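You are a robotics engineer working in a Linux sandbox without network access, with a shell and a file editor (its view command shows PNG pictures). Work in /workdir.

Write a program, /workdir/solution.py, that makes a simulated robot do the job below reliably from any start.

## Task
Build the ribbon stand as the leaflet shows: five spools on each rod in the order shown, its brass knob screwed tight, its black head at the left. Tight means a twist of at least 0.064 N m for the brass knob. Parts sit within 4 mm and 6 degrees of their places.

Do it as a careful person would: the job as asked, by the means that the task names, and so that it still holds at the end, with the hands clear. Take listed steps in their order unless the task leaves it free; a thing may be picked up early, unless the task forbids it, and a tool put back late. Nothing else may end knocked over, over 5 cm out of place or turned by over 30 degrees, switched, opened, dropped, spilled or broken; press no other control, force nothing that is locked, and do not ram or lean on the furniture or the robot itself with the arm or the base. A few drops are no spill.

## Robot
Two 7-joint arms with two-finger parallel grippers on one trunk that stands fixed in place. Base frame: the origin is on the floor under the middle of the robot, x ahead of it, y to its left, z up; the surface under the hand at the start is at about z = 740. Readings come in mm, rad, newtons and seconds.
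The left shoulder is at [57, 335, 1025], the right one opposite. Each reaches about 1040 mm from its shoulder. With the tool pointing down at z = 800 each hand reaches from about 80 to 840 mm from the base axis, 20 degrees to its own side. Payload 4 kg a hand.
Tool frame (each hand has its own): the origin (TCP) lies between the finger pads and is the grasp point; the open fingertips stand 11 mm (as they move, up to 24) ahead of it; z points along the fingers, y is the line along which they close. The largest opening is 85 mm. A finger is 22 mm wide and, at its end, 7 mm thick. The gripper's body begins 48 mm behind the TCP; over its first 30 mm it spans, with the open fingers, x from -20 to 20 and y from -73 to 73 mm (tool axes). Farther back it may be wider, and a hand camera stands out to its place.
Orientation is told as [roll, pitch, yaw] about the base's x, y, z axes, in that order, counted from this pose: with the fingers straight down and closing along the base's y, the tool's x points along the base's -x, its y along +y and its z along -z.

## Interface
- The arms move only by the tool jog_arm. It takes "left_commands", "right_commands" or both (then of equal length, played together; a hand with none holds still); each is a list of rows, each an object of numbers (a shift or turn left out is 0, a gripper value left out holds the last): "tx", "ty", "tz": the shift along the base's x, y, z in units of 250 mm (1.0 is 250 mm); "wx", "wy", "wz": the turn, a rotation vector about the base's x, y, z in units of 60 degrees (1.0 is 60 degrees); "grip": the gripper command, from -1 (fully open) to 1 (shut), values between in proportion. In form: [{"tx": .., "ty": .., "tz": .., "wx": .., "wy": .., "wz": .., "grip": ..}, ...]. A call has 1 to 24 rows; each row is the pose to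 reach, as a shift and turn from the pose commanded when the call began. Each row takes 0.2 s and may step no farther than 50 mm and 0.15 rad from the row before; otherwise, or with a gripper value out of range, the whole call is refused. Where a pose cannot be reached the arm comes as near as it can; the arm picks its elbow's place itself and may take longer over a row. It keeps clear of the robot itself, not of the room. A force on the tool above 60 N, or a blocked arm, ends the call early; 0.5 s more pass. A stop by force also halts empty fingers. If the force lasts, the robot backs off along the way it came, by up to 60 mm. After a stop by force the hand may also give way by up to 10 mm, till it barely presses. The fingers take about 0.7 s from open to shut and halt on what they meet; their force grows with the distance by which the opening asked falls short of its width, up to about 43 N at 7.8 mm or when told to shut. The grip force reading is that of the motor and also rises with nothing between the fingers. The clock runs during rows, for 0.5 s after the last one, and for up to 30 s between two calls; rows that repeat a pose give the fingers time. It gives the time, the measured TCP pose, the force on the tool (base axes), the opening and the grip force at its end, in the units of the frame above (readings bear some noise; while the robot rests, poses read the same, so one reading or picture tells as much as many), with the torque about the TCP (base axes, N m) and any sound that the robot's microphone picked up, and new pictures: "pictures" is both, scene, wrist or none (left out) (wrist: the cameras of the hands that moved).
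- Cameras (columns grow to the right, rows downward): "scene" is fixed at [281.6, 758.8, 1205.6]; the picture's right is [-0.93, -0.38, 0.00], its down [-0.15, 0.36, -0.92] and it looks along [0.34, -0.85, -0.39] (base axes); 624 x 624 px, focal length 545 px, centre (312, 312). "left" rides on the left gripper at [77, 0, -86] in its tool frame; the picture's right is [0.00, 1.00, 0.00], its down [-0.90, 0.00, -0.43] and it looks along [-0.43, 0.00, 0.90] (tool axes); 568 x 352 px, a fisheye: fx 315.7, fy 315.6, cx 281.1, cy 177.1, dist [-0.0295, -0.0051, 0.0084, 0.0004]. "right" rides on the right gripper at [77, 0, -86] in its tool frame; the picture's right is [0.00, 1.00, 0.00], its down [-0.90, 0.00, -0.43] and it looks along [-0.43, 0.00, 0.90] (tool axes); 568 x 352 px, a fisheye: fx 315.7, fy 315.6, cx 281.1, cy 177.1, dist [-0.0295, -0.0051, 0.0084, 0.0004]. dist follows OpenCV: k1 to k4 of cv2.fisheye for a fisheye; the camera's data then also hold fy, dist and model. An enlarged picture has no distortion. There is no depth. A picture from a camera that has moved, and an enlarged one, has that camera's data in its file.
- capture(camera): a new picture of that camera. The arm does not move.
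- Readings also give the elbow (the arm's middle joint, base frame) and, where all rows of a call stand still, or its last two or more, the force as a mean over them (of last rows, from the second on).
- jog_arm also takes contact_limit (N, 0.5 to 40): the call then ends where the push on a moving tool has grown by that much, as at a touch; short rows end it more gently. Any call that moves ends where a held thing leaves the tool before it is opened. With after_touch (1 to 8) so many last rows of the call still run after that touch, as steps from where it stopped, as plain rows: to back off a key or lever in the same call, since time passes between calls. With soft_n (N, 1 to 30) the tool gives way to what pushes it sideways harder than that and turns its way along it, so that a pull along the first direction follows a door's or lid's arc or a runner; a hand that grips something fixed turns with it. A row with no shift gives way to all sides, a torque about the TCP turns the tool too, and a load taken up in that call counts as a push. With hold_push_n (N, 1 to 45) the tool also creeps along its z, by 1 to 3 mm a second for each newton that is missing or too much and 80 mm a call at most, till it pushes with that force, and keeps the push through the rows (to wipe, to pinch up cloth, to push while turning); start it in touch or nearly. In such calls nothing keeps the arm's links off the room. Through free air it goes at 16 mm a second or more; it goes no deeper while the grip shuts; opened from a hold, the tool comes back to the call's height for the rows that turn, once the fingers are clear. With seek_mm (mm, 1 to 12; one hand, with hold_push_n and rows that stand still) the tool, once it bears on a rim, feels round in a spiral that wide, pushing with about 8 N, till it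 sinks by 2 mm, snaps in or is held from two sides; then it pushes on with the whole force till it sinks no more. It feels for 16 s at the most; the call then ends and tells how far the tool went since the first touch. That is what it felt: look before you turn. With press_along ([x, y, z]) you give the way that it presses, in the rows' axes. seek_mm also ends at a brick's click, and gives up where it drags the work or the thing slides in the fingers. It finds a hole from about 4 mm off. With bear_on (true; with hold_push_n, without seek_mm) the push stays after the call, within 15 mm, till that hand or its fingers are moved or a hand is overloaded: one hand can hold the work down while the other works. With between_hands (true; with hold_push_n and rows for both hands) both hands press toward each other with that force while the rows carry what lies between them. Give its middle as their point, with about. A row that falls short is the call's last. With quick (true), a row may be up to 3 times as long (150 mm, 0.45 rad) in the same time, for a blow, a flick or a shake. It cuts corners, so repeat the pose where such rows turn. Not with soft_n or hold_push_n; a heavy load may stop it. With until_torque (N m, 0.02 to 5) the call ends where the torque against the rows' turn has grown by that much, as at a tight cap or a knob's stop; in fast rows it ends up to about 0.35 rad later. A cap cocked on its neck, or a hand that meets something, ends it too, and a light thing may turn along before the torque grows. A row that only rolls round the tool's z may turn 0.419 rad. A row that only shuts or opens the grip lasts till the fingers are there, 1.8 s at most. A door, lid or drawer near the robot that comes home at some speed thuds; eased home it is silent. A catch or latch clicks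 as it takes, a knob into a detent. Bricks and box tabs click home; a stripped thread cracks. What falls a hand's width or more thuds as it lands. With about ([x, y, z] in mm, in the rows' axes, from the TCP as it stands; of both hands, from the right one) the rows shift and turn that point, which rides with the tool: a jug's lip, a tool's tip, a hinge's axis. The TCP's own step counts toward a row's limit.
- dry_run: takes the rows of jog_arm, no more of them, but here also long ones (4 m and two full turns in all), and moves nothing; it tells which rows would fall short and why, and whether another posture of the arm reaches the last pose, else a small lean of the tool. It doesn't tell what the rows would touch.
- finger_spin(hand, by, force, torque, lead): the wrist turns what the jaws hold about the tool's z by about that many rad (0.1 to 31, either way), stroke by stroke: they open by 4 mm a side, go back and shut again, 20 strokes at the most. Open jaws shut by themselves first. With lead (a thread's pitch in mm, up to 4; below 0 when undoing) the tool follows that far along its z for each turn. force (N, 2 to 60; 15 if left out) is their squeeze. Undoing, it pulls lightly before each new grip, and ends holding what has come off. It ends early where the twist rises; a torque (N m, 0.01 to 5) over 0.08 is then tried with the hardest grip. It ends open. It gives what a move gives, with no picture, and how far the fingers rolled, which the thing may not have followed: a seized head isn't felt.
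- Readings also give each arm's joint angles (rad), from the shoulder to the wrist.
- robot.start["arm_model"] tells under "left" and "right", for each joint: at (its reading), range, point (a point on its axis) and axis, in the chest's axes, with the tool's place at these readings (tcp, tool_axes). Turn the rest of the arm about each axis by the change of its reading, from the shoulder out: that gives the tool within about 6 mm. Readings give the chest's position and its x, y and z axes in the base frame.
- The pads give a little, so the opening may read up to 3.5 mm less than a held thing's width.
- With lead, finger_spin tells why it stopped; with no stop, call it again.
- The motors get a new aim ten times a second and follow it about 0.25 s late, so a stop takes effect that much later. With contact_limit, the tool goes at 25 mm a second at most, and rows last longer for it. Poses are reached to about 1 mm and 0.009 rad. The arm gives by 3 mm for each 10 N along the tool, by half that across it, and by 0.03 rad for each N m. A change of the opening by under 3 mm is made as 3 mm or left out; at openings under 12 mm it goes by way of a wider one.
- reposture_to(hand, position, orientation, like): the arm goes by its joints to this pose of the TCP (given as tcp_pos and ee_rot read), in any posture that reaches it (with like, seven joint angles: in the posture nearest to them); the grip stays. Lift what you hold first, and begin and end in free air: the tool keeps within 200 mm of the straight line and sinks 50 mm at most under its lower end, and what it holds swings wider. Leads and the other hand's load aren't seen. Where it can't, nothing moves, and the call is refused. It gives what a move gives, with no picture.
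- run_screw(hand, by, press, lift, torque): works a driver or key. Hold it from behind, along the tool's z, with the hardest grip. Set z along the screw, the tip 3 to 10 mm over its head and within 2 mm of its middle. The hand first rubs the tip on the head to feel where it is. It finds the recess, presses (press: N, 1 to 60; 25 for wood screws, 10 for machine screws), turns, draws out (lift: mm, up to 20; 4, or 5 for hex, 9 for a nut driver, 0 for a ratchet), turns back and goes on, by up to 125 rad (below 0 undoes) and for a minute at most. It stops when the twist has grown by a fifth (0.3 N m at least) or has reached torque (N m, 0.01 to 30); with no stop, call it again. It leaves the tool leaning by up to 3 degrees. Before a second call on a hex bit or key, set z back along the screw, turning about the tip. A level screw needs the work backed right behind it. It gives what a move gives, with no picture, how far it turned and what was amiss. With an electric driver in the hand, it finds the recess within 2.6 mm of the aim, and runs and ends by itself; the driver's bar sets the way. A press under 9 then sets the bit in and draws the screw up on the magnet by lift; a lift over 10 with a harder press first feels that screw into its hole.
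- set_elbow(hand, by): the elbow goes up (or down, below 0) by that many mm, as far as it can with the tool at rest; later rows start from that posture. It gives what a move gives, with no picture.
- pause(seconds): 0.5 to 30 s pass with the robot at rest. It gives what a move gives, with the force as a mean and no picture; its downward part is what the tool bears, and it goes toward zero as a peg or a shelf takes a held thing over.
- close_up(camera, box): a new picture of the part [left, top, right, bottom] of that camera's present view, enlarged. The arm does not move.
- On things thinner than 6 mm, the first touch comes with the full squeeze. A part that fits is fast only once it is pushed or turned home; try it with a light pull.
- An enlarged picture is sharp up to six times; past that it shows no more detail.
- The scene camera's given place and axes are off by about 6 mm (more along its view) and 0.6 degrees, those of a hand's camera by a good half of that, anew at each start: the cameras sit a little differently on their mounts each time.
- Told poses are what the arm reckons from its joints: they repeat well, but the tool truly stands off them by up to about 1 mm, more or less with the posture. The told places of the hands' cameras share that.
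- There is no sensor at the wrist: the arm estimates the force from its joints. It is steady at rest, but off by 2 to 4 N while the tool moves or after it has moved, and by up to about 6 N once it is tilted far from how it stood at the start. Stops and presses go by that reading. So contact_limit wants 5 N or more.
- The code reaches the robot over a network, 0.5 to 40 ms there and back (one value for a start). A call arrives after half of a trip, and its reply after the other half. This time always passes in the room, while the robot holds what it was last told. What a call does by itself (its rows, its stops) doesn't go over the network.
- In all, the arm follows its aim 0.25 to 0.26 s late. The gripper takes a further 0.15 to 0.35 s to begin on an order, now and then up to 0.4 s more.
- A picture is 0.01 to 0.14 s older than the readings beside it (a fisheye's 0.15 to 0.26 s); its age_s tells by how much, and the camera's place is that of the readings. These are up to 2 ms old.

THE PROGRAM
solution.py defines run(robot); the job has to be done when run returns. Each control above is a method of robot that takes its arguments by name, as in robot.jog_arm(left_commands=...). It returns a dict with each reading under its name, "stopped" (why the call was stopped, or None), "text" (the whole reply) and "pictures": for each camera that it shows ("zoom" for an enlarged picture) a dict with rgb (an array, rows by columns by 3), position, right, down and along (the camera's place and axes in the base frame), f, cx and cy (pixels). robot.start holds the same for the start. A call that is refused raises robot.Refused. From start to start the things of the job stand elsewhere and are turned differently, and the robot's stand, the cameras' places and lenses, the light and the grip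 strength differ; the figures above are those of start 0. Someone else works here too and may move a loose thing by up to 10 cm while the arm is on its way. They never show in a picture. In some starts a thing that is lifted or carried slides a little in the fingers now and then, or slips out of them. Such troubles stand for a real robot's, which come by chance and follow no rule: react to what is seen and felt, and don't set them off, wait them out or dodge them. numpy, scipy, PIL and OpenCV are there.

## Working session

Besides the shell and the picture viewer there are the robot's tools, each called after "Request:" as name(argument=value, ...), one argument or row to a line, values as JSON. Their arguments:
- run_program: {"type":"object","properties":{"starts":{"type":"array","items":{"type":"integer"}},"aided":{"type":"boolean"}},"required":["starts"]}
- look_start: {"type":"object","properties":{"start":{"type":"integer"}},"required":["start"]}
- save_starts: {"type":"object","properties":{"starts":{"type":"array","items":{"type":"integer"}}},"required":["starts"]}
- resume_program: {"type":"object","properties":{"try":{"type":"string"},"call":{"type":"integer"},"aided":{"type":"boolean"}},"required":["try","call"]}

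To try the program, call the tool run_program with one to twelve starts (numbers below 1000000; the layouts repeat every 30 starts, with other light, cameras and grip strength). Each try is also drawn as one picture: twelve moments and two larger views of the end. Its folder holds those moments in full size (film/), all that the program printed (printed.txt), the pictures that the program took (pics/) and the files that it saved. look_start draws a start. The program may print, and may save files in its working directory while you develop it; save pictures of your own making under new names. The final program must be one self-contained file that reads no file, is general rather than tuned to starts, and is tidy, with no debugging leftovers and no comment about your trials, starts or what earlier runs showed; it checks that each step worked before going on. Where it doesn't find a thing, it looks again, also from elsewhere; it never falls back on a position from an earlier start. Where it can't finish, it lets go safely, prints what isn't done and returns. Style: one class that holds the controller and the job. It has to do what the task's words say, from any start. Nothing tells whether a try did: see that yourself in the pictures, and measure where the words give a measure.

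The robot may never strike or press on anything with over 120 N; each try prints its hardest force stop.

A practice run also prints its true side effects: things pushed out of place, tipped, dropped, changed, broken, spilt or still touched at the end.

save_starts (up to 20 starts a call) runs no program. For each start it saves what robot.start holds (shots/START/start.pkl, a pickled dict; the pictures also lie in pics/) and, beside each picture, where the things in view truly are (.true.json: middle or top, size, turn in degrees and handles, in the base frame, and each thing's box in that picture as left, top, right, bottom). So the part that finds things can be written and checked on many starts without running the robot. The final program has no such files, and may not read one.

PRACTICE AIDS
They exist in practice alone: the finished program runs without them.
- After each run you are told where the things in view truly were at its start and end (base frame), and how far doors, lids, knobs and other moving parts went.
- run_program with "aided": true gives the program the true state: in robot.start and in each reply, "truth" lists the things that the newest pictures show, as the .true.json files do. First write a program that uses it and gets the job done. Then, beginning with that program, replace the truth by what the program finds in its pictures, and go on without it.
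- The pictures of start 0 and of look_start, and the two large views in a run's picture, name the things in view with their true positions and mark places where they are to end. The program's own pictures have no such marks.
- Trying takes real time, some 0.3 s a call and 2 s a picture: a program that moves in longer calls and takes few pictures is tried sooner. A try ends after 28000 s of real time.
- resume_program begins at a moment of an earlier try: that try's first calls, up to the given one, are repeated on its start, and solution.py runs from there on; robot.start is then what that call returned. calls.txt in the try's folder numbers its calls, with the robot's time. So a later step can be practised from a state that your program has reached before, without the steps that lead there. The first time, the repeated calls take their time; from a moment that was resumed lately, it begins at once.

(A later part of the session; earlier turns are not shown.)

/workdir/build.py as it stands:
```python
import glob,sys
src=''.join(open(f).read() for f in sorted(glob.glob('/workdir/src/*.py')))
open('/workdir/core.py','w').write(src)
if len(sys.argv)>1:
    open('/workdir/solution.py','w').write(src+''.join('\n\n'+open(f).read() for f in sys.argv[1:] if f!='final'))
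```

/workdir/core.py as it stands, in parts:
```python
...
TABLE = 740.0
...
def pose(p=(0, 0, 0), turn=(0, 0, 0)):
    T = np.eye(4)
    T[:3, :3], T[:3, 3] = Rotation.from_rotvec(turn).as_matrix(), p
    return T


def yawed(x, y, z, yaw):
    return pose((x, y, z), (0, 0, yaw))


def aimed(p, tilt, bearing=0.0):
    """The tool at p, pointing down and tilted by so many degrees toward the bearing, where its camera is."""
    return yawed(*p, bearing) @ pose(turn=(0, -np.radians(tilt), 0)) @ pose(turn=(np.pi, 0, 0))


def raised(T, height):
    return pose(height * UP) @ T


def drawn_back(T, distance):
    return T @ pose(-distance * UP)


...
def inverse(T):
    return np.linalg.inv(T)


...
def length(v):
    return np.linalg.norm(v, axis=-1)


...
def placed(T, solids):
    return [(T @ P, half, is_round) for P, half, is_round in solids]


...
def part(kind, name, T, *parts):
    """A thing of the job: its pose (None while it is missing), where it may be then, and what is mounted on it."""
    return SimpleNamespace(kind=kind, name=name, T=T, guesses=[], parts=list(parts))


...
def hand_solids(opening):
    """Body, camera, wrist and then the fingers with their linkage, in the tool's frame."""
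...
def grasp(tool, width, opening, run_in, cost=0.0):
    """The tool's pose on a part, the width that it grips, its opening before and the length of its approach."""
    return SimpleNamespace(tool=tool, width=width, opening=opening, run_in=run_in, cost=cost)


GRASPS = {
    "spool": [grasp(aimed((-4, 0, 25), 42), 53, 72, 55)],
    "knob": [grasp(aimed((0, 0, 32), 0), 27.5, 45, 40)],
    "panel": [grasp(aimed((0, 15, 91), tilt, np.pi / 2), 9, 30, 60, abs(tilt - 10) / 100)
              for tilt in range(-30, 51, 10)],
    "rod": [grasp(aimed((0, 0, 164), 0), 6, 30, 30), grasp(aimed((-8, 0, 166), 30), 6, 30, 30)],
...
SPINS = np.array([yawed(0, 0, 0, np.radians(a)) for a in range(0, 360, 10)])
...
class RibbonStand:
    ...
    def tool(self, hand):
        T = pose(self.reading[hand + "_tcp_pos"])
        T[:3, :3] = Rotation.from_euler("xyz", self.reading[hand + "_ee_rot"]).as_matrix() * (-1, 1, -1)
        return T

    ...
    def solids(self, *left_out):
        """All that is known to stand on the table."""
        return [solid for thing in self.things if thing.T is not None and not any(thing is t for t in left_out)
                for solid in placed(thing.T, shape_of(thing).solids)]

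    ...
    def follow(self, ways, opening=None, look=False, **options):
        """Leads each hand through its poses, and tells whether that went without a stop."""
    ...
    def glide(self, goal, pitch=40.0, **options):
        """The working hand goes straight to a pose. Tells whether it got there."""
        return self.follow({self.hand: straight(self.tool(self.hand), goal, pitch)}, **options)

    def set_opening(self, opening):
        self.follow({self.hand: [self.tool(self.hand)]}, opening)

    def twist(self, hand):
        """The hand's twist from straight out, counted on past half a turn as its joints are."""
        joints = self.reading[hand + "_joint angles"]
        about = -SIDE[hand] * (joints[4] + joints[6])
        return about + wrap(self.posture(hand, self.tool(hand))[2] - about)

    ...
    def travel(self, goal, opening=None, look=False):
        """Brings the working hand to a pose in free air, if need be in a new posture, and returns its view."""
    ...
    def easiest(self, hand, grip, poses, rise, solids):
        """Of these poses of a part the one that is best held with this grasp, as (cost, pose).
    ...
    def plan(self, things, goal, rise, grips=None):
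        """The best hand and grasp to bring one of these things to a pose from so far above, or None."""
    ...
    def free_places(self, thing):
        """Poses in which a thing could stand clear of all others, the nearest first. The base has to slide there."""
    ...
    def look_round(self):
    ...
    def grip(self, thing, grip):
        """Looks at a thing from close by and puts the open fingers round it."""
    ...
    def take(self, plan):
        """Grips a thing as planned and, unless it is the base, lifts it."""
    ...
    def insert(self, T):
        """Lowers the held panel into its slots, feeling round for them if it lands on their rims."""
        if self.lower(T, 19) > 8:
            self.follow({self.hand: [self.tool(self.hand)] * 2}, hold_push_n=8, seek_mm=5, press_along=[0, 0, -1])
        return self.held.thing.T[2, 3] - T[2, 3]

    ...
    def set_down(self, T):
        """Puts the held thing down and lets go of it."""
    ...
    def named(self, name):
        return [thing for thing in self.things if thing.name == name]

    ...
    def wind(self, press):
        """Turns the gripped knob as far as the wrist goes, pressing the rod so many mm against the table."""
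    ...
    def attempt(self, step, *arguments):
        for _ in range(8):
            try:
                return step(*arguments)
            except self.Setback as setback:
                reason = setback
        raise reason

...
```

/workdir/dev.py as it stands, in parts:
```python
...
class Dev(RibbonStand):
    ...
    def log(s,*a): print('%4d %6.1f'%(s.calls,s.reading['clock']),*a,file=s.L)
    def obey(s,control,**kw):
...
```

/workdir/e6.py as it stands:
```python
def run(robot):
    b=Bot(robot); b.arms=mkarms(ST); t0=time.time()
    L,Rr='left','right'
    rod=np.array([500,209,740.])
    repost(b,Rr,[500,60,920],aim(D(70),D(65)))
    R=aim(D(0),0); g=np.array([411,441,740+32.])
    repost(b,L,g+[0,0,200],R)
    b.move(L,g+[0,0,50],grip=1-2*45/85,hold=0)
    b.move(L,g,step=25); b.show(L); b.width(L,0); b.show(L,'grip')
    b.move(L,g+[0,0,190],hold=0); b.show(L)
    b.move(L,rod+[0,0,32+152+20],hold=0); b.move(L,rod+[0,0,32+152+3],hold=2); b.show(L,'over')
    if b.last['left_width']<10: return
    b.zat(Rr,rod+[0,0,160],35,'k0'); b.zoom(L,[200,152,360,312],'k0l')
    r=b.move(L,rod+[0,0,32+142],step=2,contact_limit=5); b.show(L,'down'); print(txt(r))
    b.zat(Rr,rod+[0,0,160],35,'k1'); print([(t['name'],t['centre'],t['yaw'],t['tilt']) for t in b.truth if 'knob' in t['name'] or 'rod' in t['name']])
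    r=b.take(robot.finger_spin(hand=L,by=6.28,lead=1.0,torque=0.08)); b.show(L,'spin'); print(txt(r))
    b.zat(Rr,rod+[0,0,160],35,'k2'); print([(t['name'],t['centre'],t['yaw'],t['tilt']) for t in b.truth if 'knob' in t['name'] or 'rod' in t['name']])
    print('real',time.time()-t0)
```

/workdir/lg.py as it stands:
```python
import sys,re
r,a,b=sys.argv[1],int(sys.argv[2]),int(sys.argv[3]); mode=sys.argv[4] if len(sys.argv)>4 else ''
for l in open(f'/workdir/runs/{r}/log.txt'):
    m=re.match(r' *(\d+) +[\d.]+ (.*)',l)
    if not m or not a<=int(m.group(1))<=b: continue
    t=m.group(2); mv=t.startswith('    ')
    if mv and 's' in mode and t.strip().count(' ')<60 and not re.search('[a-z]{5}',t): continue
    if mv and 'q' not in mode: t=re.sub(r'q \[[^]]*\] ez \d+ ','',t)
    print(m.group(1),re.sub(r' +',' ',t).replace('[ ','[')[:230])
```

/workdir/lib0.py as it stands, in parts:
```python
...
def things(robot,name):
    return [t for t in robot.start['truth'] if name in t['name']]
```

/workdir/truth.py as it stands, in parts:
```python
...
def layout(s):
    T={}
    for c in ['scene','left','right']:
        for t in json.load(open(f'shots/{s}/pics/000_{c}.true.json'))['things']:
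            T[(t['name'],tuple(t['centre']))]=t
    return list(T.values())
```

View /workdir/v/a.png

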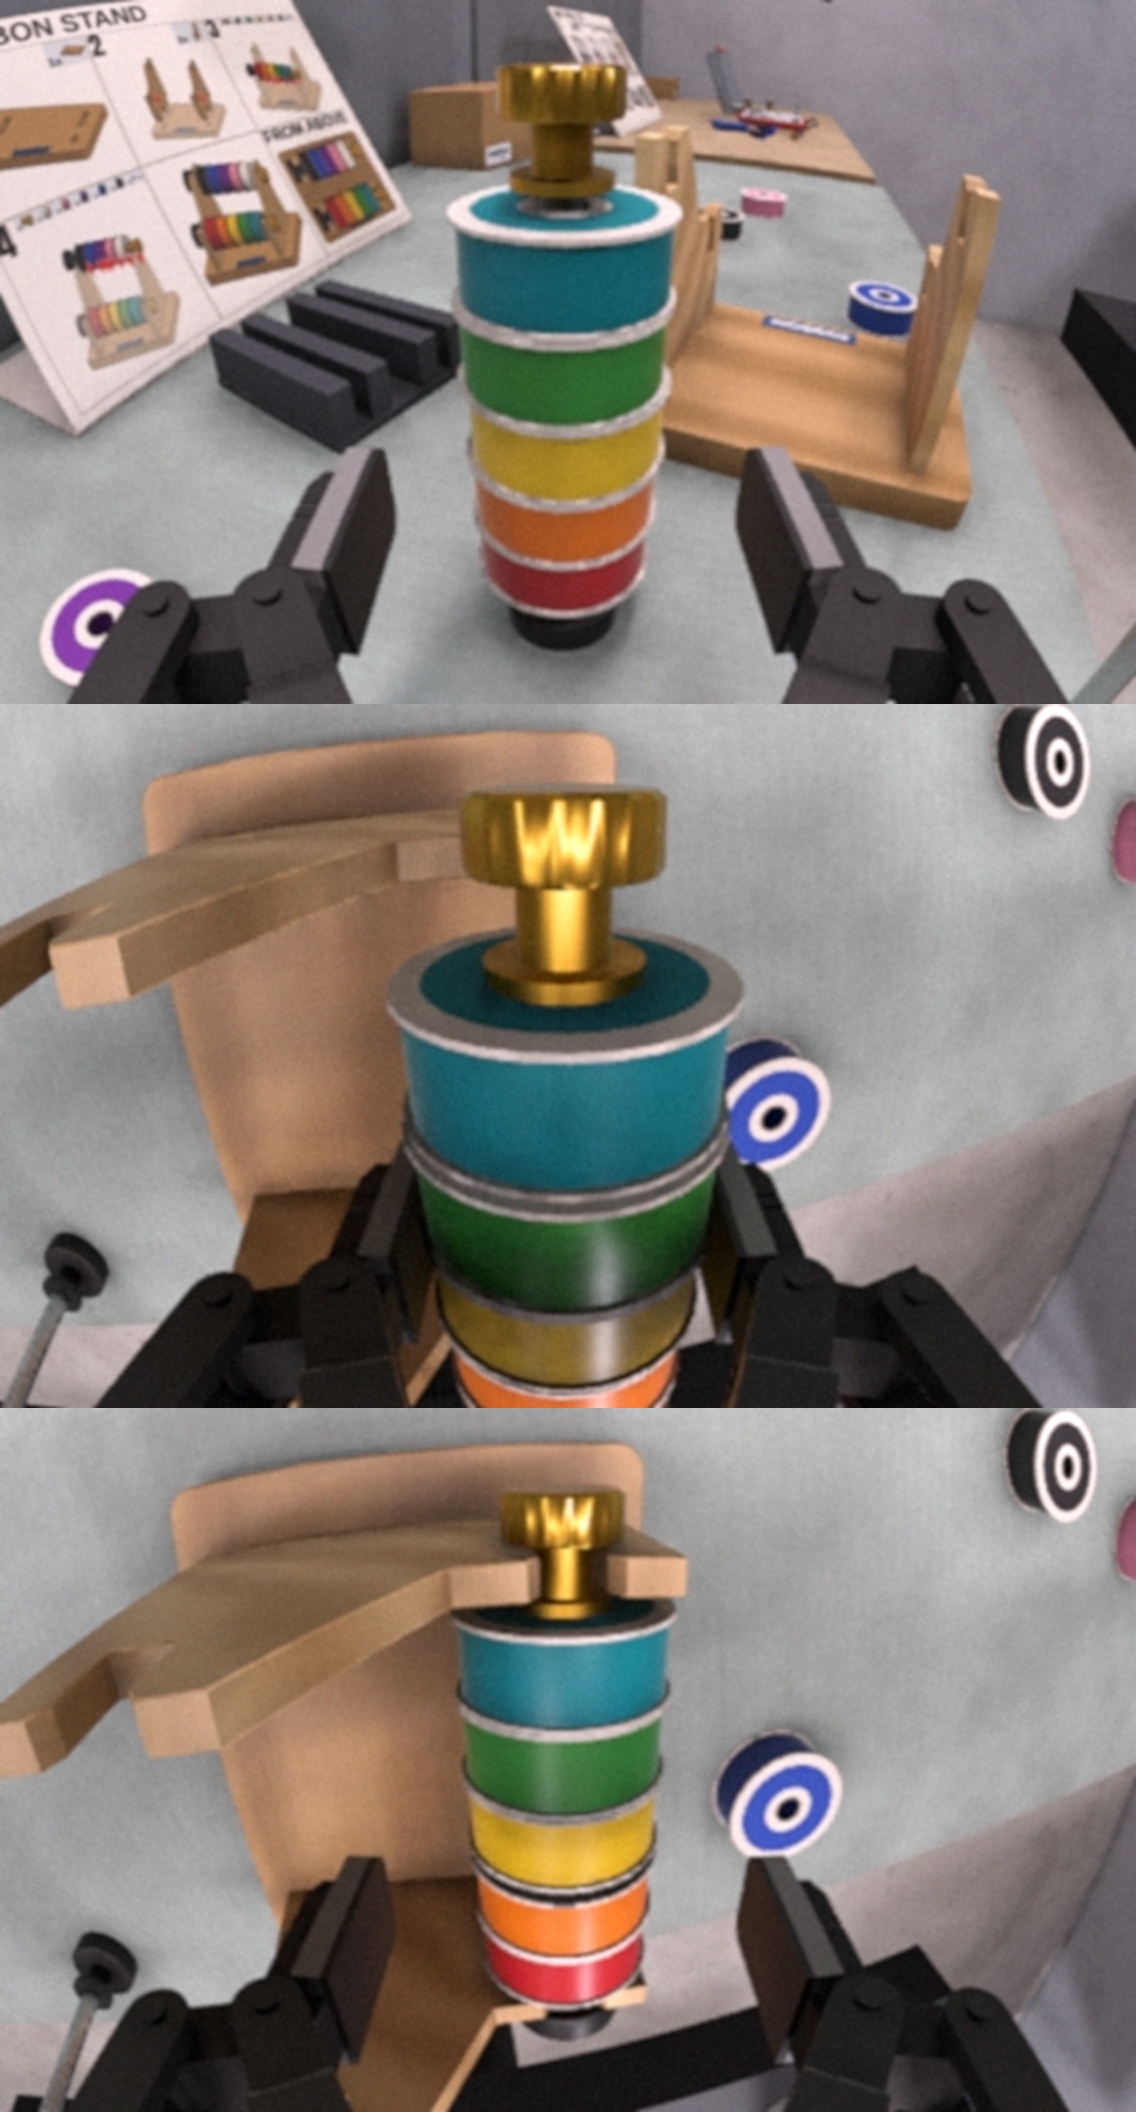

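```bash
cd /workdir && python3 lg.py 020_start10 144 175 | cut -c1-200; cat e7.py | head -60; grep -o '"name": "[^"]*knob[^}]*}' -r runs/020_start10/*.json 2>/dev/null | head -3; ls runs/020_start10 | grep -v pkl
```

```text
144  l n24 err [-0.2 -0.6 -0.2] [-5 1 -3] p [564 46 956] F [0.3, -1.2, -1.4] Tz 0.03 w 45.2 
145  l n4 err [0.5 0.6 0.2] [4 -2 0] p [565 47 956] F [-0.6, 0.2, -0.3] Tz 0.02 w 45.2 
145  fit v39 edges 736 share 0.65 d [1.5 0.6 0.1] [0 0 0]
145  TRUTH rod est-true [-1.1 1.1 0.9] yaw 0.0 123.0 tilt 0.0 0
146  l n5 err [-0.8 -0.5 -0.1] [-5 0 0] p [565 47 916] F [-1.3, -0.5, 2.1] Tz 0.01 w 45.2 
147  l n10 err [0.2 -0.3 0.1] [1 3 4] p [565 46 916] F [-1.5, 1.5, 1.1] Tz 0.02 w 45.2 
148  l n1 err [0. 0.2 0. ] [-1 2 -2] p [565 46 916] F [-1.3, 1.6, 1.2] Tz 0.02 w 27.6 
148 > wind 8
149  l n23 err [1.3 -2. 7.9] [0 -10 2] p [567 44 915] F [-2.0, -1.0, 9.9] Tz 0.09 w 27.6 
150  l n1 err [-1.4 2.1 -7.9] [2 5 -3] p [565 47 915] F [1.5, -1.6, 1.3] Tz 0.05 w 27.6 
150 < wind 9.9
151  l n1 err [0. 0. 0.] [0 0 0] p [565 47 915] F [1.7, -1.6, 0.6] Tz 0.05 w 38.4 
152  l n21 err [0. 0. -0.2] [2 -2 -2] p [565 47 915] F [-0.8, 0.7, 0.6] Tz 0.06 w 38.4 
153  l n1 err [0. 0. -0.1] [0 0 0] p [565 47 915] F [-0.5, 0.0, 1.5] Tz 0.08 w 27.6 
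153 > wind 8
154  l n23 err [1.6 -1.4 8.5] [-6 -5 3] p [567 45 914] F [-1.0, 1.7, 9.9] Tz 0.15 w 27.6 
155  l n1 err [-1.5 1.5 -8.1] [4 6 -2] p [565 47 914] F [0.8, -0.7, -0.9] Tz 0.11 w 27.6 
155 < wind 9.9
156  l n1 err [0.1 0. 0. ] [0 0 0] p [565 47 914] F [0.3, 0.2, -0.7] Tz 0.11 w 38.4 
157  l n1 err [0. 0. 0.] [0 0 0] p [565 47 914] F [0.3, 0.2, -0.8] Tz 0.1 w 45.2 
158  l n4 err [0.4 0.3 0.1] [0 0 -1] p [566 47 954] F [-0.8, -0.8, 0.1] Tz 0.08 w 45.2 
158  fit v40 edges 736 share 0.6 d [-1.2 -0.9 0.2] [0 0 0]
158  TRUTH rod est-true [-1.3 -0.8 1.1] yaw 0.0 -98.0 tilt 0.0 0
158  fit v40 edges 128 share 0.56 d [0. 0.2 0.4] [0 0 0]
158  offset knob [0. 0.2 0.4]
158  TRUTH knob est-true [104.7 -251.8 144.1] yaw 0.0 111.0 tilt 0.0 0
158 > lay .
158 > take rod left cost 0.72 tilt 88
159  l n24 err [-0.3 -0.3 -0.4] [-7 3 1] p [544 101 833] F [0.5, 2.5, 2.6] Tz -0.23 w 72.4 
160  l n2 err [-0.1 0.1 -0. ] [4 2 2] p [544 102 833] F [1.5, 2.6, 2.9] Tz -0.4 w 72.4 
160  fit v41 edges 736 share 0.73 d [-1.4 0.5 -1.2] [0 0 0]
160  TRUTH rod est-true [-1.3 0.7 -0.1] yaw -70.0 -98.0 tilt 0.0 0
161  l n6 err [0. -0.1 -0. ] [4 1 1] p [563 51 830] F [0.8, 2.5, 2.2] Tz -0.25 w 72.4 
162  l n1 err [-0.1 0.2 0.1] [-1 -1 -5] p [563 52 830] F [2.1, 2.6, 2.4] Tz -0.42 w 53.6 
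163  l n3 err [-0.1 -0.2 -0.1] [2 1 -1] p [563 51 870] F [2.1, 1.6, -1.4] Tz -0.34 w 53.6 
164  l p [564 52 870] F [1.0, 0.1, 2.0] Tz -0.23 w 53.6 left hand out of reach, approached as far as the arm can: row 1
165  l n24 err [-0.4 -0.1 0. ] [-2 -6 -1] p [496 -158 867] F [0.4, 2.8, -2.4] Tz 0.0 w 53.6 
165  refit v42 8.0 share0 0.46 max 0.52 [-4.6 -0.4 6.6] [0 40 0]
165  TRUTH rod est-true [-0.6 -0.2 -5.4] yaw -82.6 -96.0 tilt 87.4 89
165  fit v42 edges 1078 share 0.78 d [-1.8 0.4 0.7] [0 0 -4]
165  TRUTH base est-true [-0.7 0.2 -0.7] yaw -7.5 -7.0 tilt 0.0 0
165 > lower . 45
166  l n1 err [0.1 -0.3 -0.2] [2 2 1] p [500 -158 862] F [0.2, 0.5, -0.3] Tz -0.01 w 53.6 
167  l n1 err [0.5 0.2 -0.3] [2 2 1] p [500 -157 862] F [0.1, 0.6, -0.7] Tz -0.01 w 53.6 
168  l n10 err [-0.6 -0.1 0.1] [-6 2 -7] p [499 -157 818] F [-0.7, 1.1, -1.7] Tz 0.11 w 53.6 
168 < lower 0.3
169  l n1 err [0.1 0. 0.3] [0 0 0] p [499 -157 818] F [-1.0, -0.3, 0.8] Tz 0.06 w 72.8 
170  l n5 err [0.4 0.1 0.2] [0 0 0] p [506 -148 872] F [-0.7, -0.8, -0.9] Tz 0.01 w 72.8 
170  fit v43 edges 1814 share 0.61 d [0. 0. -1.2] [0 0 2]
170  TRUTH base est-true [-0.6 0.3 -1.9] yaw -7.4 -7.0 tilt 0.0 0
170  fit v43 edges 736 share 0.42 d [2.2 -0.2 2.7] [0 0 0]
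170  offset rod None
170  TRUTH rod est-true [-0.2 -0.2 -0.9] yaw -97.4 -98.0 tilt 90.0 90
170 > choose_rod . ('black', 'blue', 'purple', 'pink', 'white')
170 > thread black
170 > take black right cost 1.42 tilt 42
171  l p [506 -148 872] F [-1.0, 1.2, 0.5] Tz -0.03 w 72.8 left hand out of reach, approached as far as the arm can: row 1
172  l n23 err [0.1 0.5 -0.4] [5 2 2] p [480 520 1010] F [0.4, 0.2, 0.2] Tz 0.02 w 72.8 
173  r n16 err [-0.8 0.1 -0.2] [2 1 -4] p [545 -441 806] F [1.1, 1.7, 0.6] Tz -0.03 w 72.0 
173  fit v44 edges 100 share 0.97 d [-1.2 0.3 0.8] [0 0 0]
173  TRUTH black est-true [-0.4 -0.5 0.8] yaw 40.0 -89.0 tilt 0.0 0
174  r n6 err [0.7 0.6 -0. ] [-2 2 1] p [573 -417 766] F [0.3, 1.7, 2.2] Tz 0.15 w 72.0 
175  r n1 err [-0.1 -0.3 0.2] [0 0 0] p [573 -418 766] F [0.1, 1.5, 2.2] Tz 0.14 w 53.2 
def rows(b,h,seq,**kw):
    "seq of (dz, roll, grip)"
    z=b.cmd[h][1][:,2]; out=[]
    for dz,a,g in seq:
        d=dict(zip(('wx','wy','wz'),(float(x) for x in z*a/(np.pi/3)))); d['tz']=dz/250
        if g is not None: d['grip']=g
        out.append(d)
    r=b.take(b.r.jog_arm(**{h+'_commands':out},**kw))
    b.cmd[h]=(b.cmd[h][0]+[0,0,seq[-1][0]],b.cmd[h][1]@Rz(seq[-1][1])); return r
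def run(robot):
    b=Bot(robot)
    b.arms=mkarms(ST); t0=time.time()
    L,Rr='left','right'
    OP=1-2*38/85
    b.cmd[L]=(b.cmd[L][0],aim(0,0))
    rows(b,L,[(0,0,OP)]+[(0,-2.4*k/11,None) for k in range(1,12)]+[(0,-2.4,1)]); b.show(L,'back')
    A=5.3
    for k in range(10):
        n=[22,22,14,14][k%4]; d=5 if k<8 else 8
        rows(b,L,[(-d,0,None)]+[(-d-A*i/n/6.283,A*i/n,None) for i in range(1,n+1)]); b.show(L,'fw%d'%n)
        if k in(0,3,5,7,8,9): trk(b)
        adv=A/6.283 if k<8 else 0
        n=[21,21,14,14][k%4]
        rows(b,L,[(d+A/6.283-adv,0,None),(d+A/6.283-adv,0,OP)]+[(d+A/6.283-adv,-A*i/n,None) for i in range(1,n+1)]+[(d+A/6.283-adv,-A,1)]); b.show(L,'bk')
    print('real',time.time()-t0)
    b.zat(Rr,[500,209,890],35,'k2')
calls.txt
film
film.png
log.txt
pics
printed.txt
solution.py
```

```bash
cd /workdir && grep -n -A8 "def trk" lib0.py e6.py e7.py | head -30; cat e11.py | head -70; grep -n "TRUTH knob" runs/020_start7/log.txt | head -5; cat truth.py | head -30
```

```text
def run(robot):
    s=Dev(robot)
    try:
        s.look_round()
        for h in SIDE:
            s.obey(robot.set_elbow,hand=h,by=-60); s.obey(robot.set_elbow,hand=h,by=200)
        s.hand='left'
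        rod=max(s.need('rod'),key=lambda r:r.T[1,3])
        def tr():
            t=min([t for t in s.truth if 'rod' in t['name']],key=lambda t:length(t['centre'][:2]-rod.T[:2,3])); return t
        G=grasp(aimed((-24.7-5-6,0,50+9.2),45),2,2,40)
        cost,P=s.easiest('left',G,rod.T@SPINS,1,s.solids(rod)); rod.T=P
        for h in (80,60,48,40,33):
            T=rod.T@aimed((-24.7-5-6,0,h+9.2),45)
            s.travel(drawn_back(T,30),0); s.glide(T,look=True); a=tr()
            s.glide(rod.T@aimed((-24.7-5+7,0,h+9.2),45),2,look=True); b=tr()
            s.glide(T,2,look=True); c=tr()
            print(h,a['centre'],a['tilt'],'pushed',b['centre'],b['tilt'],'after',c['centre'],c['tilt'])
            s.confirm(rod,s.view('left')); s.glide(drawn_back(T,30))
        base=s.need('base')[0]
        grips=[grasp(aimed((x,25,12),t,b),23,30,40) for x in(-85.3,85.3) for b in(np.pi/2,-np.pi/2) for t in(0,15,30)]
        for dx,dy,a in [(-70,0,.8),(-70,0,-.8),(0,0,.8),(0,0,-.8),(70,0,0),(0,-70,0)]:
            goal=pose((dx,dy,0))@base.T@yawed(0,0,0,a)
            room=s.room(straight(raised(base.T,3),raised(goal,3),10),skin(shape_of(base).solids),s.solids(base))
            plan=room>5 and s.plan(base,grips,base.T[None],goal[None],1)
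            if plan: break
        print(dx,dy,a,room,bool(plan))
        s.use(plan.hand); g=plan.grip
        s.confirm(base,s.travel(drawn_back(base.T@g.tool,40),30,look=True))
        s.glide(drawn_back(base.T@g.tool,20)); print(s.glide(base.T@g.tool,10,contact_limit=8)); s.set_opening(0)
        s.glide(goal@g.tool,10); base.T=goal; s.confirm(base,s.back_off(g,look=True)); s.park()
    except Exception as e:
        s.log(_tb.format_exc()); print('EXC',repr(e))
226:  90  235.4   TRUTH knob est-true [ 1.288e+02 -8.810e+01  1.000e-01] yaw 20.0 -58.0 tilt 0.0 0
232:  94  243.6   TRUTH knob est-true [  52.5 -214.5  167.8] yaw -29.9 -58.0 tilt 2.3 0
import json,pickle,numpy as np
def layout(s):
    T={}
    for c in ['scene','left','right']:
        for t in json.load(open(f'shots/{s}/pics/000_{c}.true.json'))['things']:
            T[(t['name'],tuple(t['centre']))]=t
    return list(T.values())
```

```bash
cd /workdir && cat > e12.py <<'EOF'
def run(robot):
    s=Dev(robot)
    try:
        s.look_round()
        tk=[t for t in robot.start['truth'] if 'knob' in t['name']] or [t for t in s.truth if 'knob' in t['name']]
        knobs=sorted(s.named('knob'),key=lambda k:length(k.T[:2,3]-tk[0]['centre'][:2])); knobs[1].name='other'
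        s.rod=rod=min(s.named('rod'),key=lambda r:abs(r.T[1,3]))
        mid=next(T for T in sorted(s.free_places(rod),key=lambda T:length(T[:2,3]-(560,0))))
        mv=s.plan([rod],mid,30)
        s.take(mv); s.set_down(mv.goal)
        def rel(tag):
            r=robot.capture(camera='scene'); tr=r['truth']; s.calls+=1
            k=[t for t in tr if 'knob' in t['name']][0]; q=min([t for t in tr if 'rod' in t['name']],key=lambda t:length(t['centre'][:2]-rod.T[:2,3]))
            line='%s rel %d z %d rodyaw %d'%(tag,(k['yaw']-q['yaw'])%360,k['centre'][2],q['yaw']); s.log(line); print(line)
            rod.T[2,3]=TABLE
        s.attempt(s.start_knob); rel('start')
        knob=rod.parts[-1]; grip=GRASPS['knob'][0]; h=s.hand
        cost,T=s.easiest(h,grip,rod.T@knob.T@SPINS,1,s.solids(rod))
        s.grip(rod,SimpleNamespace(**{**vars(grip),'tool':inverse(rod.T)@T@grip.tool}))
        def back(to=2.6):
            start,turn=s.tool(h),to-s.twist(h)
            s.follow({h:[start@yawed(0,0,0,-a) for a in np.linspace(0,turn,int(abs(turn)/0.26)+2)]}); s.set_opening(0)
        for k in range(8):
            back(); F=s.wind(5); s.set_opening(38)
            if k>4: rel('p5 F%.1f'%F)
        z=s.tool(h)[2,3]
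        def level():
            s.glide(raised(s.tool(h),915.5-s.tool(h)[2,3]))
        for p in (8,11):
            level(); back(); F=s.wind(p); s.set_opening(38); rel('p%d F%.1f dz %.1f'%(p,F,s.tool(h)[2,3]-915.5))
        for n in (15,20,25,32):
            level(); back(0.5); start=s.tool(h)
            s.follow({h:[start]*5+[start@yawed(0,0,0,a) for a in np.linspace(0,1.6,10)]},hold_push_n=n); F=s.reading[h+'_ft_force'][2]; dz=s.tool(h)[2,3]-915.5
            s.glide(raised(s.tool(h),n*.55)); s.set_opening(38); rel('hold%d F%.1f dz %.1f'%(n,F,dz))
        level(); back(0); s.set_opening(38)
        o='left' if h=='right' else 'right'
        G=grasp(aimed((-13,0,22),65),38,56,50)
        s.hand=o
        cost,P=s.easiest(o,G,rod.T@SPINS,1,s.solids(rod)+placed(s.tool(h),hand_solids(40)))
        print('hold plan',cost)
        xy=s.tool(h)[:2,3]; P[:2,3]=xy; P[2,3]=TABLE
        s.things.append(part('groove','groove',raised(pose(P[:3,3]),150)))
        s.travel(drawn_back(P@G.tool,130),56); s.glide(drawn_back(P@G.tool,40)); s.glide(P@G.tool,10,contact_limit=10); s.set_opening(0)
        s.hand=h; rel('held')
        def undo():
            level(); back(-0.6); start=s.tool(h)
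            s.follow({h:[start@yawed(0,0,0,-a) for a in np.linspace(0,1.0,6)]}); s.set_opening(38); rel('undone')
        undo()
        for tq in (None,0.1,0.15,0.25,0.4):
            level(); s.obey(robot.finger_spin,hand=h,by=2.0,**({'torque':tq} if tq else {})); rel('spin %s'%tq)
    except Exception as e:
        s.log(_tb.format_exc()); print('EXC',repr(e))
EOF
python3 build.py dev.py e12.py; python3 - <<'EOF'
import sys; sys.path.insert(0,'/workdir')
from truth import layout
for s in range(20):
    print(s,[(t['name'][:5],[int(c) for c in t['centre'][:2]]) for t in layout(s) if 'knob' in t['name'] or 'rod' in t['name'] or 'base' in t['name']])
EOF
```

```text
0 [('stand', [716, -28]), ('spool', [535, 53]), ('spool', [487, 131]), ('brass', [577, 198])]
1 [('stand', [597, -13]), ('spool', [464, 165]), ('spool', [646, 217]), ('brass', [565, 183])]
2 [('stand', [705, 27]), ('spool', [511, 153]), ('spool', [458, 223]), ('brass', [604, 184])]
3 [('stand', [563, -20]), ('spool', [612, 145]), ('spool', [537, 207]), ('brass', [545, 391])]
4 [('stand', [595, 8]), ('spool', [513, 206]), ('spool', [588, 217]), ('brass', [451, 375])]
5 [('stand', [630, -1]), ('spool', [458, 200]), ('spool', [665, 141]), ('brass', [559, 371])]
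6 [('stand', [646, 1]), ('spool', [470, 9]), ('spool', [443, 132]), ('brass', [485, 191])]
7 [('stand', [487, 22]), ('spool', [500, 209]), ('spool', [433, 291]), ('brass', [411, 441])]
8 [('stand', [537, -83]), ('spool', [501, 79]), ('spool', [569, 137]), ('brass', [563, 265])]
9 [('stand', [532, 19]), ('spool', [435, 147]), ('spool', [393, 236]), ('brass', [401, 349])]
10 [('stand', [496, -118]), ('spool', [563, 47]), ('spool', [404, 90]), ('brass', [460, 298])]
11 [('stand', [603, 2]), ('spool', [579, 159]), ('spool', [534, 242]), ('brass', [608, 355])]
12 [('stand', [570, 7]), ('spool', [428, 185]), ('spool', [412, 248]), ('brass', [480, 304])]
13 [('stand', [611, -96]), ('spool', [563, 78]), ('spool', [634, 44]), ('brass', [530, 184])]
14 [('stand', [684, 9]), ('spool', [451, 148]), ('spool', [465, 246]), ('brass', [525, 350])]
15 [('stand', [532, -95]), ('spool', [445, 68]), ('spool', [431, 151]), ('brass', [665, 140])]
16 [('stand', [672, -91]), ('spool', [417, 88]), ('spool', [581, 95]), ('brass', [529, 203])]
17 [('stand', [505, -78]), ('spool', [522, 71]), ('spool', [534, 181]), ('brass', [469, 277])]
18 [('stand', [524, -115]), ('spool', [537, 132]), ('spool', [505, 206]), ('brass', [600, 206])]
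19 [('stand', [704, -108]), ('spool', [610, 77]), ('spool', [632, 259]), ('brass', [486, 300])]
```

Request:
run_program(
  starts=[13,17,18],
  aided=true,
)

```text
start 13: the program ran to its end; ended at 27 s after 5 calls; force stops 0; side effects: none; picture: runs/021_start13/film.png
truly, at the start (base frame, mm): stand base middle [611.0, -96.0, 749.0], turned -168.0 degrees; side panel middle [698.0, 239.0, 815.0], turned -116.0 degrees; side panel middle [672.0, 185.0, 815.0], turned -116.0 degrees; spool rod middle [563.0, 78.0, 816.0], turned -55.0 degrees; red ribbon spool middle [780.0, -347.0, 751.0], turned -100.0 degrees; orange ribbon spool middle [715.0, -251.0, 751.0], turned -80.0 degrees; yellow ribbon spool middle [478.0, -398.0, 751.0], turned 88.0 degrees; green ribbon spool middle [618.0, -239.0, 751.0], turned -96.0 degrees; teal ribbon spool middle [476.0, -500.0, 751.0], turned 29.0 degrees; spool rod middle [634.0, 44.0, 816.0], turned 118.0 degrees; black ribbon spool middle [619.0, -361.0, 751.0], turned -116.0 degrees; blue ribbon spool middle [524.0, -250.0, 751.0], turned 104.0 degrees; purple ribbon spool middle [711.0, 354.0, 751.0], turned 23.0 degrees; pink ribbon spool middle [583.0, -467.0, 751.0], turned -135.0 degrees; white ribbon spool middle [764.0, -462.0, 751.0], turned -107.0 degrees; brass knob middle [530.0, 184.0, 754.0], turned 63.0 degrees
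truly, at the end (base frame, mm): stand base middle [611.0, -96.0, 749.0], turned -168.0 degrees; side panel middle [698.0, 239.0, 815.0], turned -116.0 degrees; side panel middle [672.0, 185.0, 815.0], turned -116.0 degrees; spool rod middle [563.0, 78.0, 816.0], turned -55.0 degrees; red ribbon spool middle [780.0, -347.0, 751.0], turned -100.0 degrees; orange ribbon spool middle [715.0, -251.0, 751.0], turned -80.0 degrees; yellow ribbon spool middle [478.0, -398.0, 751.0], turned 88.0 degrees; green ribbon spool middle [618.0, -239.0, 751.0], turned -96.0 degrees; teal ribbon spool middle [476.0, -500.0, 751.0], turned 29.0 degrees; spool rod middle [634.0, 44.0, 816.0], turned 118.0 degrees; black ribbon spool middle [619.0, -361.0, 751.0], turned -116.0 degrees; blue ribbon spool middle [524.0, -250.0, 751.0], turned 104.0 degrees; purple ribbon spool middle [711.0, 354.0, 751.0], turned 23.0 degrees; pink ribbon spool middle [583.0, -467.0, 751.0], turned -135.0 degrees; white ribbon spool middle [764.0, -462.0, 751.0], turned -107.0 degrees; brass knob middle [530.0, 184.0, 754.0], turned 63.0 degrees
5 the rod isn't where it was
EXC Setback("the rod isn't where it was")

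start 17: the program ran to its end; ended at 266 s after 118 calls; force stops 0; side effects: none; picture: runs/021_start17/film.png
truly, at the start (base frame, mm): stand base middle [505.0, -78.0, 749.0], turned 16.0 degrees; side panel middle [690.0, 135.0, 815.0], turned -115.0 degrees; side panel middle [665.0, 80.0, 815.0], turned -115.0 degrees; spool rod middle [522.0, 71.0, 816.0], turned 142.0 degrees; red ribbon spool middle [693.0, -361.0, 751.0], turned -107.0 degrees; orange ribbon spool middle [709.0, -256.0, 751.0], turned -78.0 degrees; yellow ribbon spool middle [494.0, -236.0, 751.0], turned -118.0 degrees; green ribbon spool middle [578.0, -223.0, 751.0], turned -88.0 degrees; teal ribbon spool middle [448.0, -445.0, 751.0], turned 154.0 degrees; spool rod middle [534.0, 181.0, 816.0], turned -172.0 degrees; black ribbon spool middle [599.0, -322.0, 751.0], turned -89.0 degrees; blue ribbon spool middle [404.0, -264.0, 751.0], turned -68.0 degrees; purple ribbon spool middle [812.0, 275.0, 751.0], turned 66.0 degrees; pink ribbon spool middle [635.0, -497.0, 751.0], turned 149.0 degrees; white ribbon spool middle [495.0, -352.0, 751.0], turned -77.0 degrees; brass knob middle [469.0, 277.0, 754.0], turned -107.0 degrees
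truly, at the end (base frame, mm): stand base middle [505.0, -78.0, 749.0], turned 16.0 degrees; side panel middle [690.0, 135.0, 815.0], turned -115.0 degrees; side panel middle [665.0, 80.0, 815.0], turned -115.0 degrees; spool rod middle [639.0, -5.0, 816.0], turned -87.0 degrees; red ribbon spool middle [693.0, -361.0, 751.0], turned -107.0 degrees; orange ribbon spool middle [709.0, -256.0, 751.0], turned -78.0 degrees; yellow ribbon spool middle [494.0, -236.0, 751.0], turned -118.0 degrees; green ribbon spool middle [578.0, -223.0, 751.0], turned -88.0 degrees; teal ribbon spool middle [448.0, -445.0, 751.0], turned 154.0 degrees; spool rod middle [534.0, 181.0, 816.0], turned -172.0 degrees; black ribbon spool middle [599.0, -322.0, 751.0], turned -89.0 degrees; blue ribbon spool middle [404.0, -264.0, 751.0], turned -68.0 degrees; purple ribbon spool middle [812.0, 275.0, 751.0], turned 66.0 degrees; pink ribbon spool middle [635.0, -497.0, 751.0], turned 149.0 degrees; white ribbon spool middle [495.0, -352.0, 751.0], turned -77.0 degrees; brass knob middle [639.0, -5.0, 897.0], turned 53.0 degrees
start rel 13 z 903 rodyaw 62
p5 F6.7 rel 35 z 898 rodyaw 52
p5 F8.3 rel 157 z 897 rodyaw -10
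p5 F7.9 rel 156 z 897 rodyaw 55
p8 F9.0 dz -0.7 rel 150 z 897 rodyaw 126
p11 F13.0 dz -0.7 rel 146 z 897 rodyaw -166
hold15 F15.1 dz -1.1 rel 146 z 897 rodyaw 107
hold20 F19.0 dz -8.2 rel 140 z 897 rodyaw 28
hold25 F14.0 dz -34.6 rel 141 z 897 rodyaw -31
hold32 F29.4 dz -41.1 rel 141 z 897 rodyaw -87
hold plan inf
EXC TypeError("'NoneType' object does not support item assignment")

start 18: the program ran to its end; ended at 88 s after 38 calls; force stops 6, the hardest at 80 N; side effects: rack knob is still touched; picture: runs/021_start18/film.png
truly, at the start (base frame, mm): stand base middle [524.0, -115.0, 749.0], turned 22.0 degrees; side panel middle [737.0, 53.0, 815.0], turned -86.0 degrees; side panel middle [741.0, -7.0, 815.0], turned -86.0 degrees; spool rod middle [537.0, 132.0, 816.0], turned -72.0 degrees; red ribbon spool middle [686.0, -390.0, 751.0], turned 81.0 degrees; orange ribbon spool middle [721.0, -194.0, 751.0], turned -3.0 degrees; yellow ribbon spool middle [456.0, -386.0, 751.0], turned -82.0 degrees; green ribbon spool middle [583.0, -270.0, 751.0], turned -105.0 degrees; teal ribbon spool middle [540.0, -550.0, 751.0], turned 15.0 degrees; spool rod middle [505.0, 206.0, 816.0], turned 167.0 degrees; black ribbon spool middle [673.0, -308.0, 751.0], turned -108.0 degrees; blue ribbon spool middle [449.0, -283.0, 751.0], turned 0.0 degrees; purple ribbon spool middle [671.0, 275.0, 751.0], turned -170.0 degrees; pink ribbon spool middle [543.0, -422.0, 751.0], turned 141.0 degrees; white ribbon spool middle [800.0, -424.0, 751.0], turned 134.0 degrees; brass knob middle [600.0, 206.0, 754.0], turned 65.0 degrees
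truly, at the end (base frame, mm): stand base middle [524.0, -115.0, 749.0], turned 22.0 degrees; side panel middle [737.0, 53.0, 815.0], turned -86.0 degrees; side panel middle [741.0, -7.0, 815.0], turned -86.0 degrees; spool rod middle [633.0, 199.0, 822.0], turned -10.0 degrees; red ribbon spool middle [686.0, -390.0, 751.0], turned 81.0 degrees; orange ribbon spool middle [721.0, -194.0, 751.0], turned -3.0 degrees; yellow ribbon spool middle [456.0, -386.0, 751.0], turned -82.0 degrees; green ribbon spool middle [583.0, -270.0, 751.0], turned -105.0 degrees; teal ribbon spool middle [540.0, -550.0, 751.0], turned 15.0 degrees; spool rod middle [505.0, 206.0, 816.0], turned 167.0 degrees; black ribbon spool middle [673.0, -308.0, 751.0], turned -108.0 degrees; blue ribbon spool middle [449.0, -283.0, 751.0], turned 0.0 degrees; purple ribbon spool middle [671.0, 275.0, 751.0], turned -170.0 degrees; pink ribbon spool middle [543.0, -422.0, 751.0], turned 141.0 degrees; white ribbon spool middle [800.0, -424.0, 751.0], turned 134.0 degrees; brass knob middle [686.0, 182.0, 890.0], turned 60.0 degrees
23 the knob doesn't go onto the rod's tip
24 the rod isn't where it was
33 the left hand met something on its way
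34 the left hand met something on its way
35 the left hand met something on its way
EXC Setback('the left hand met something on its way')
```

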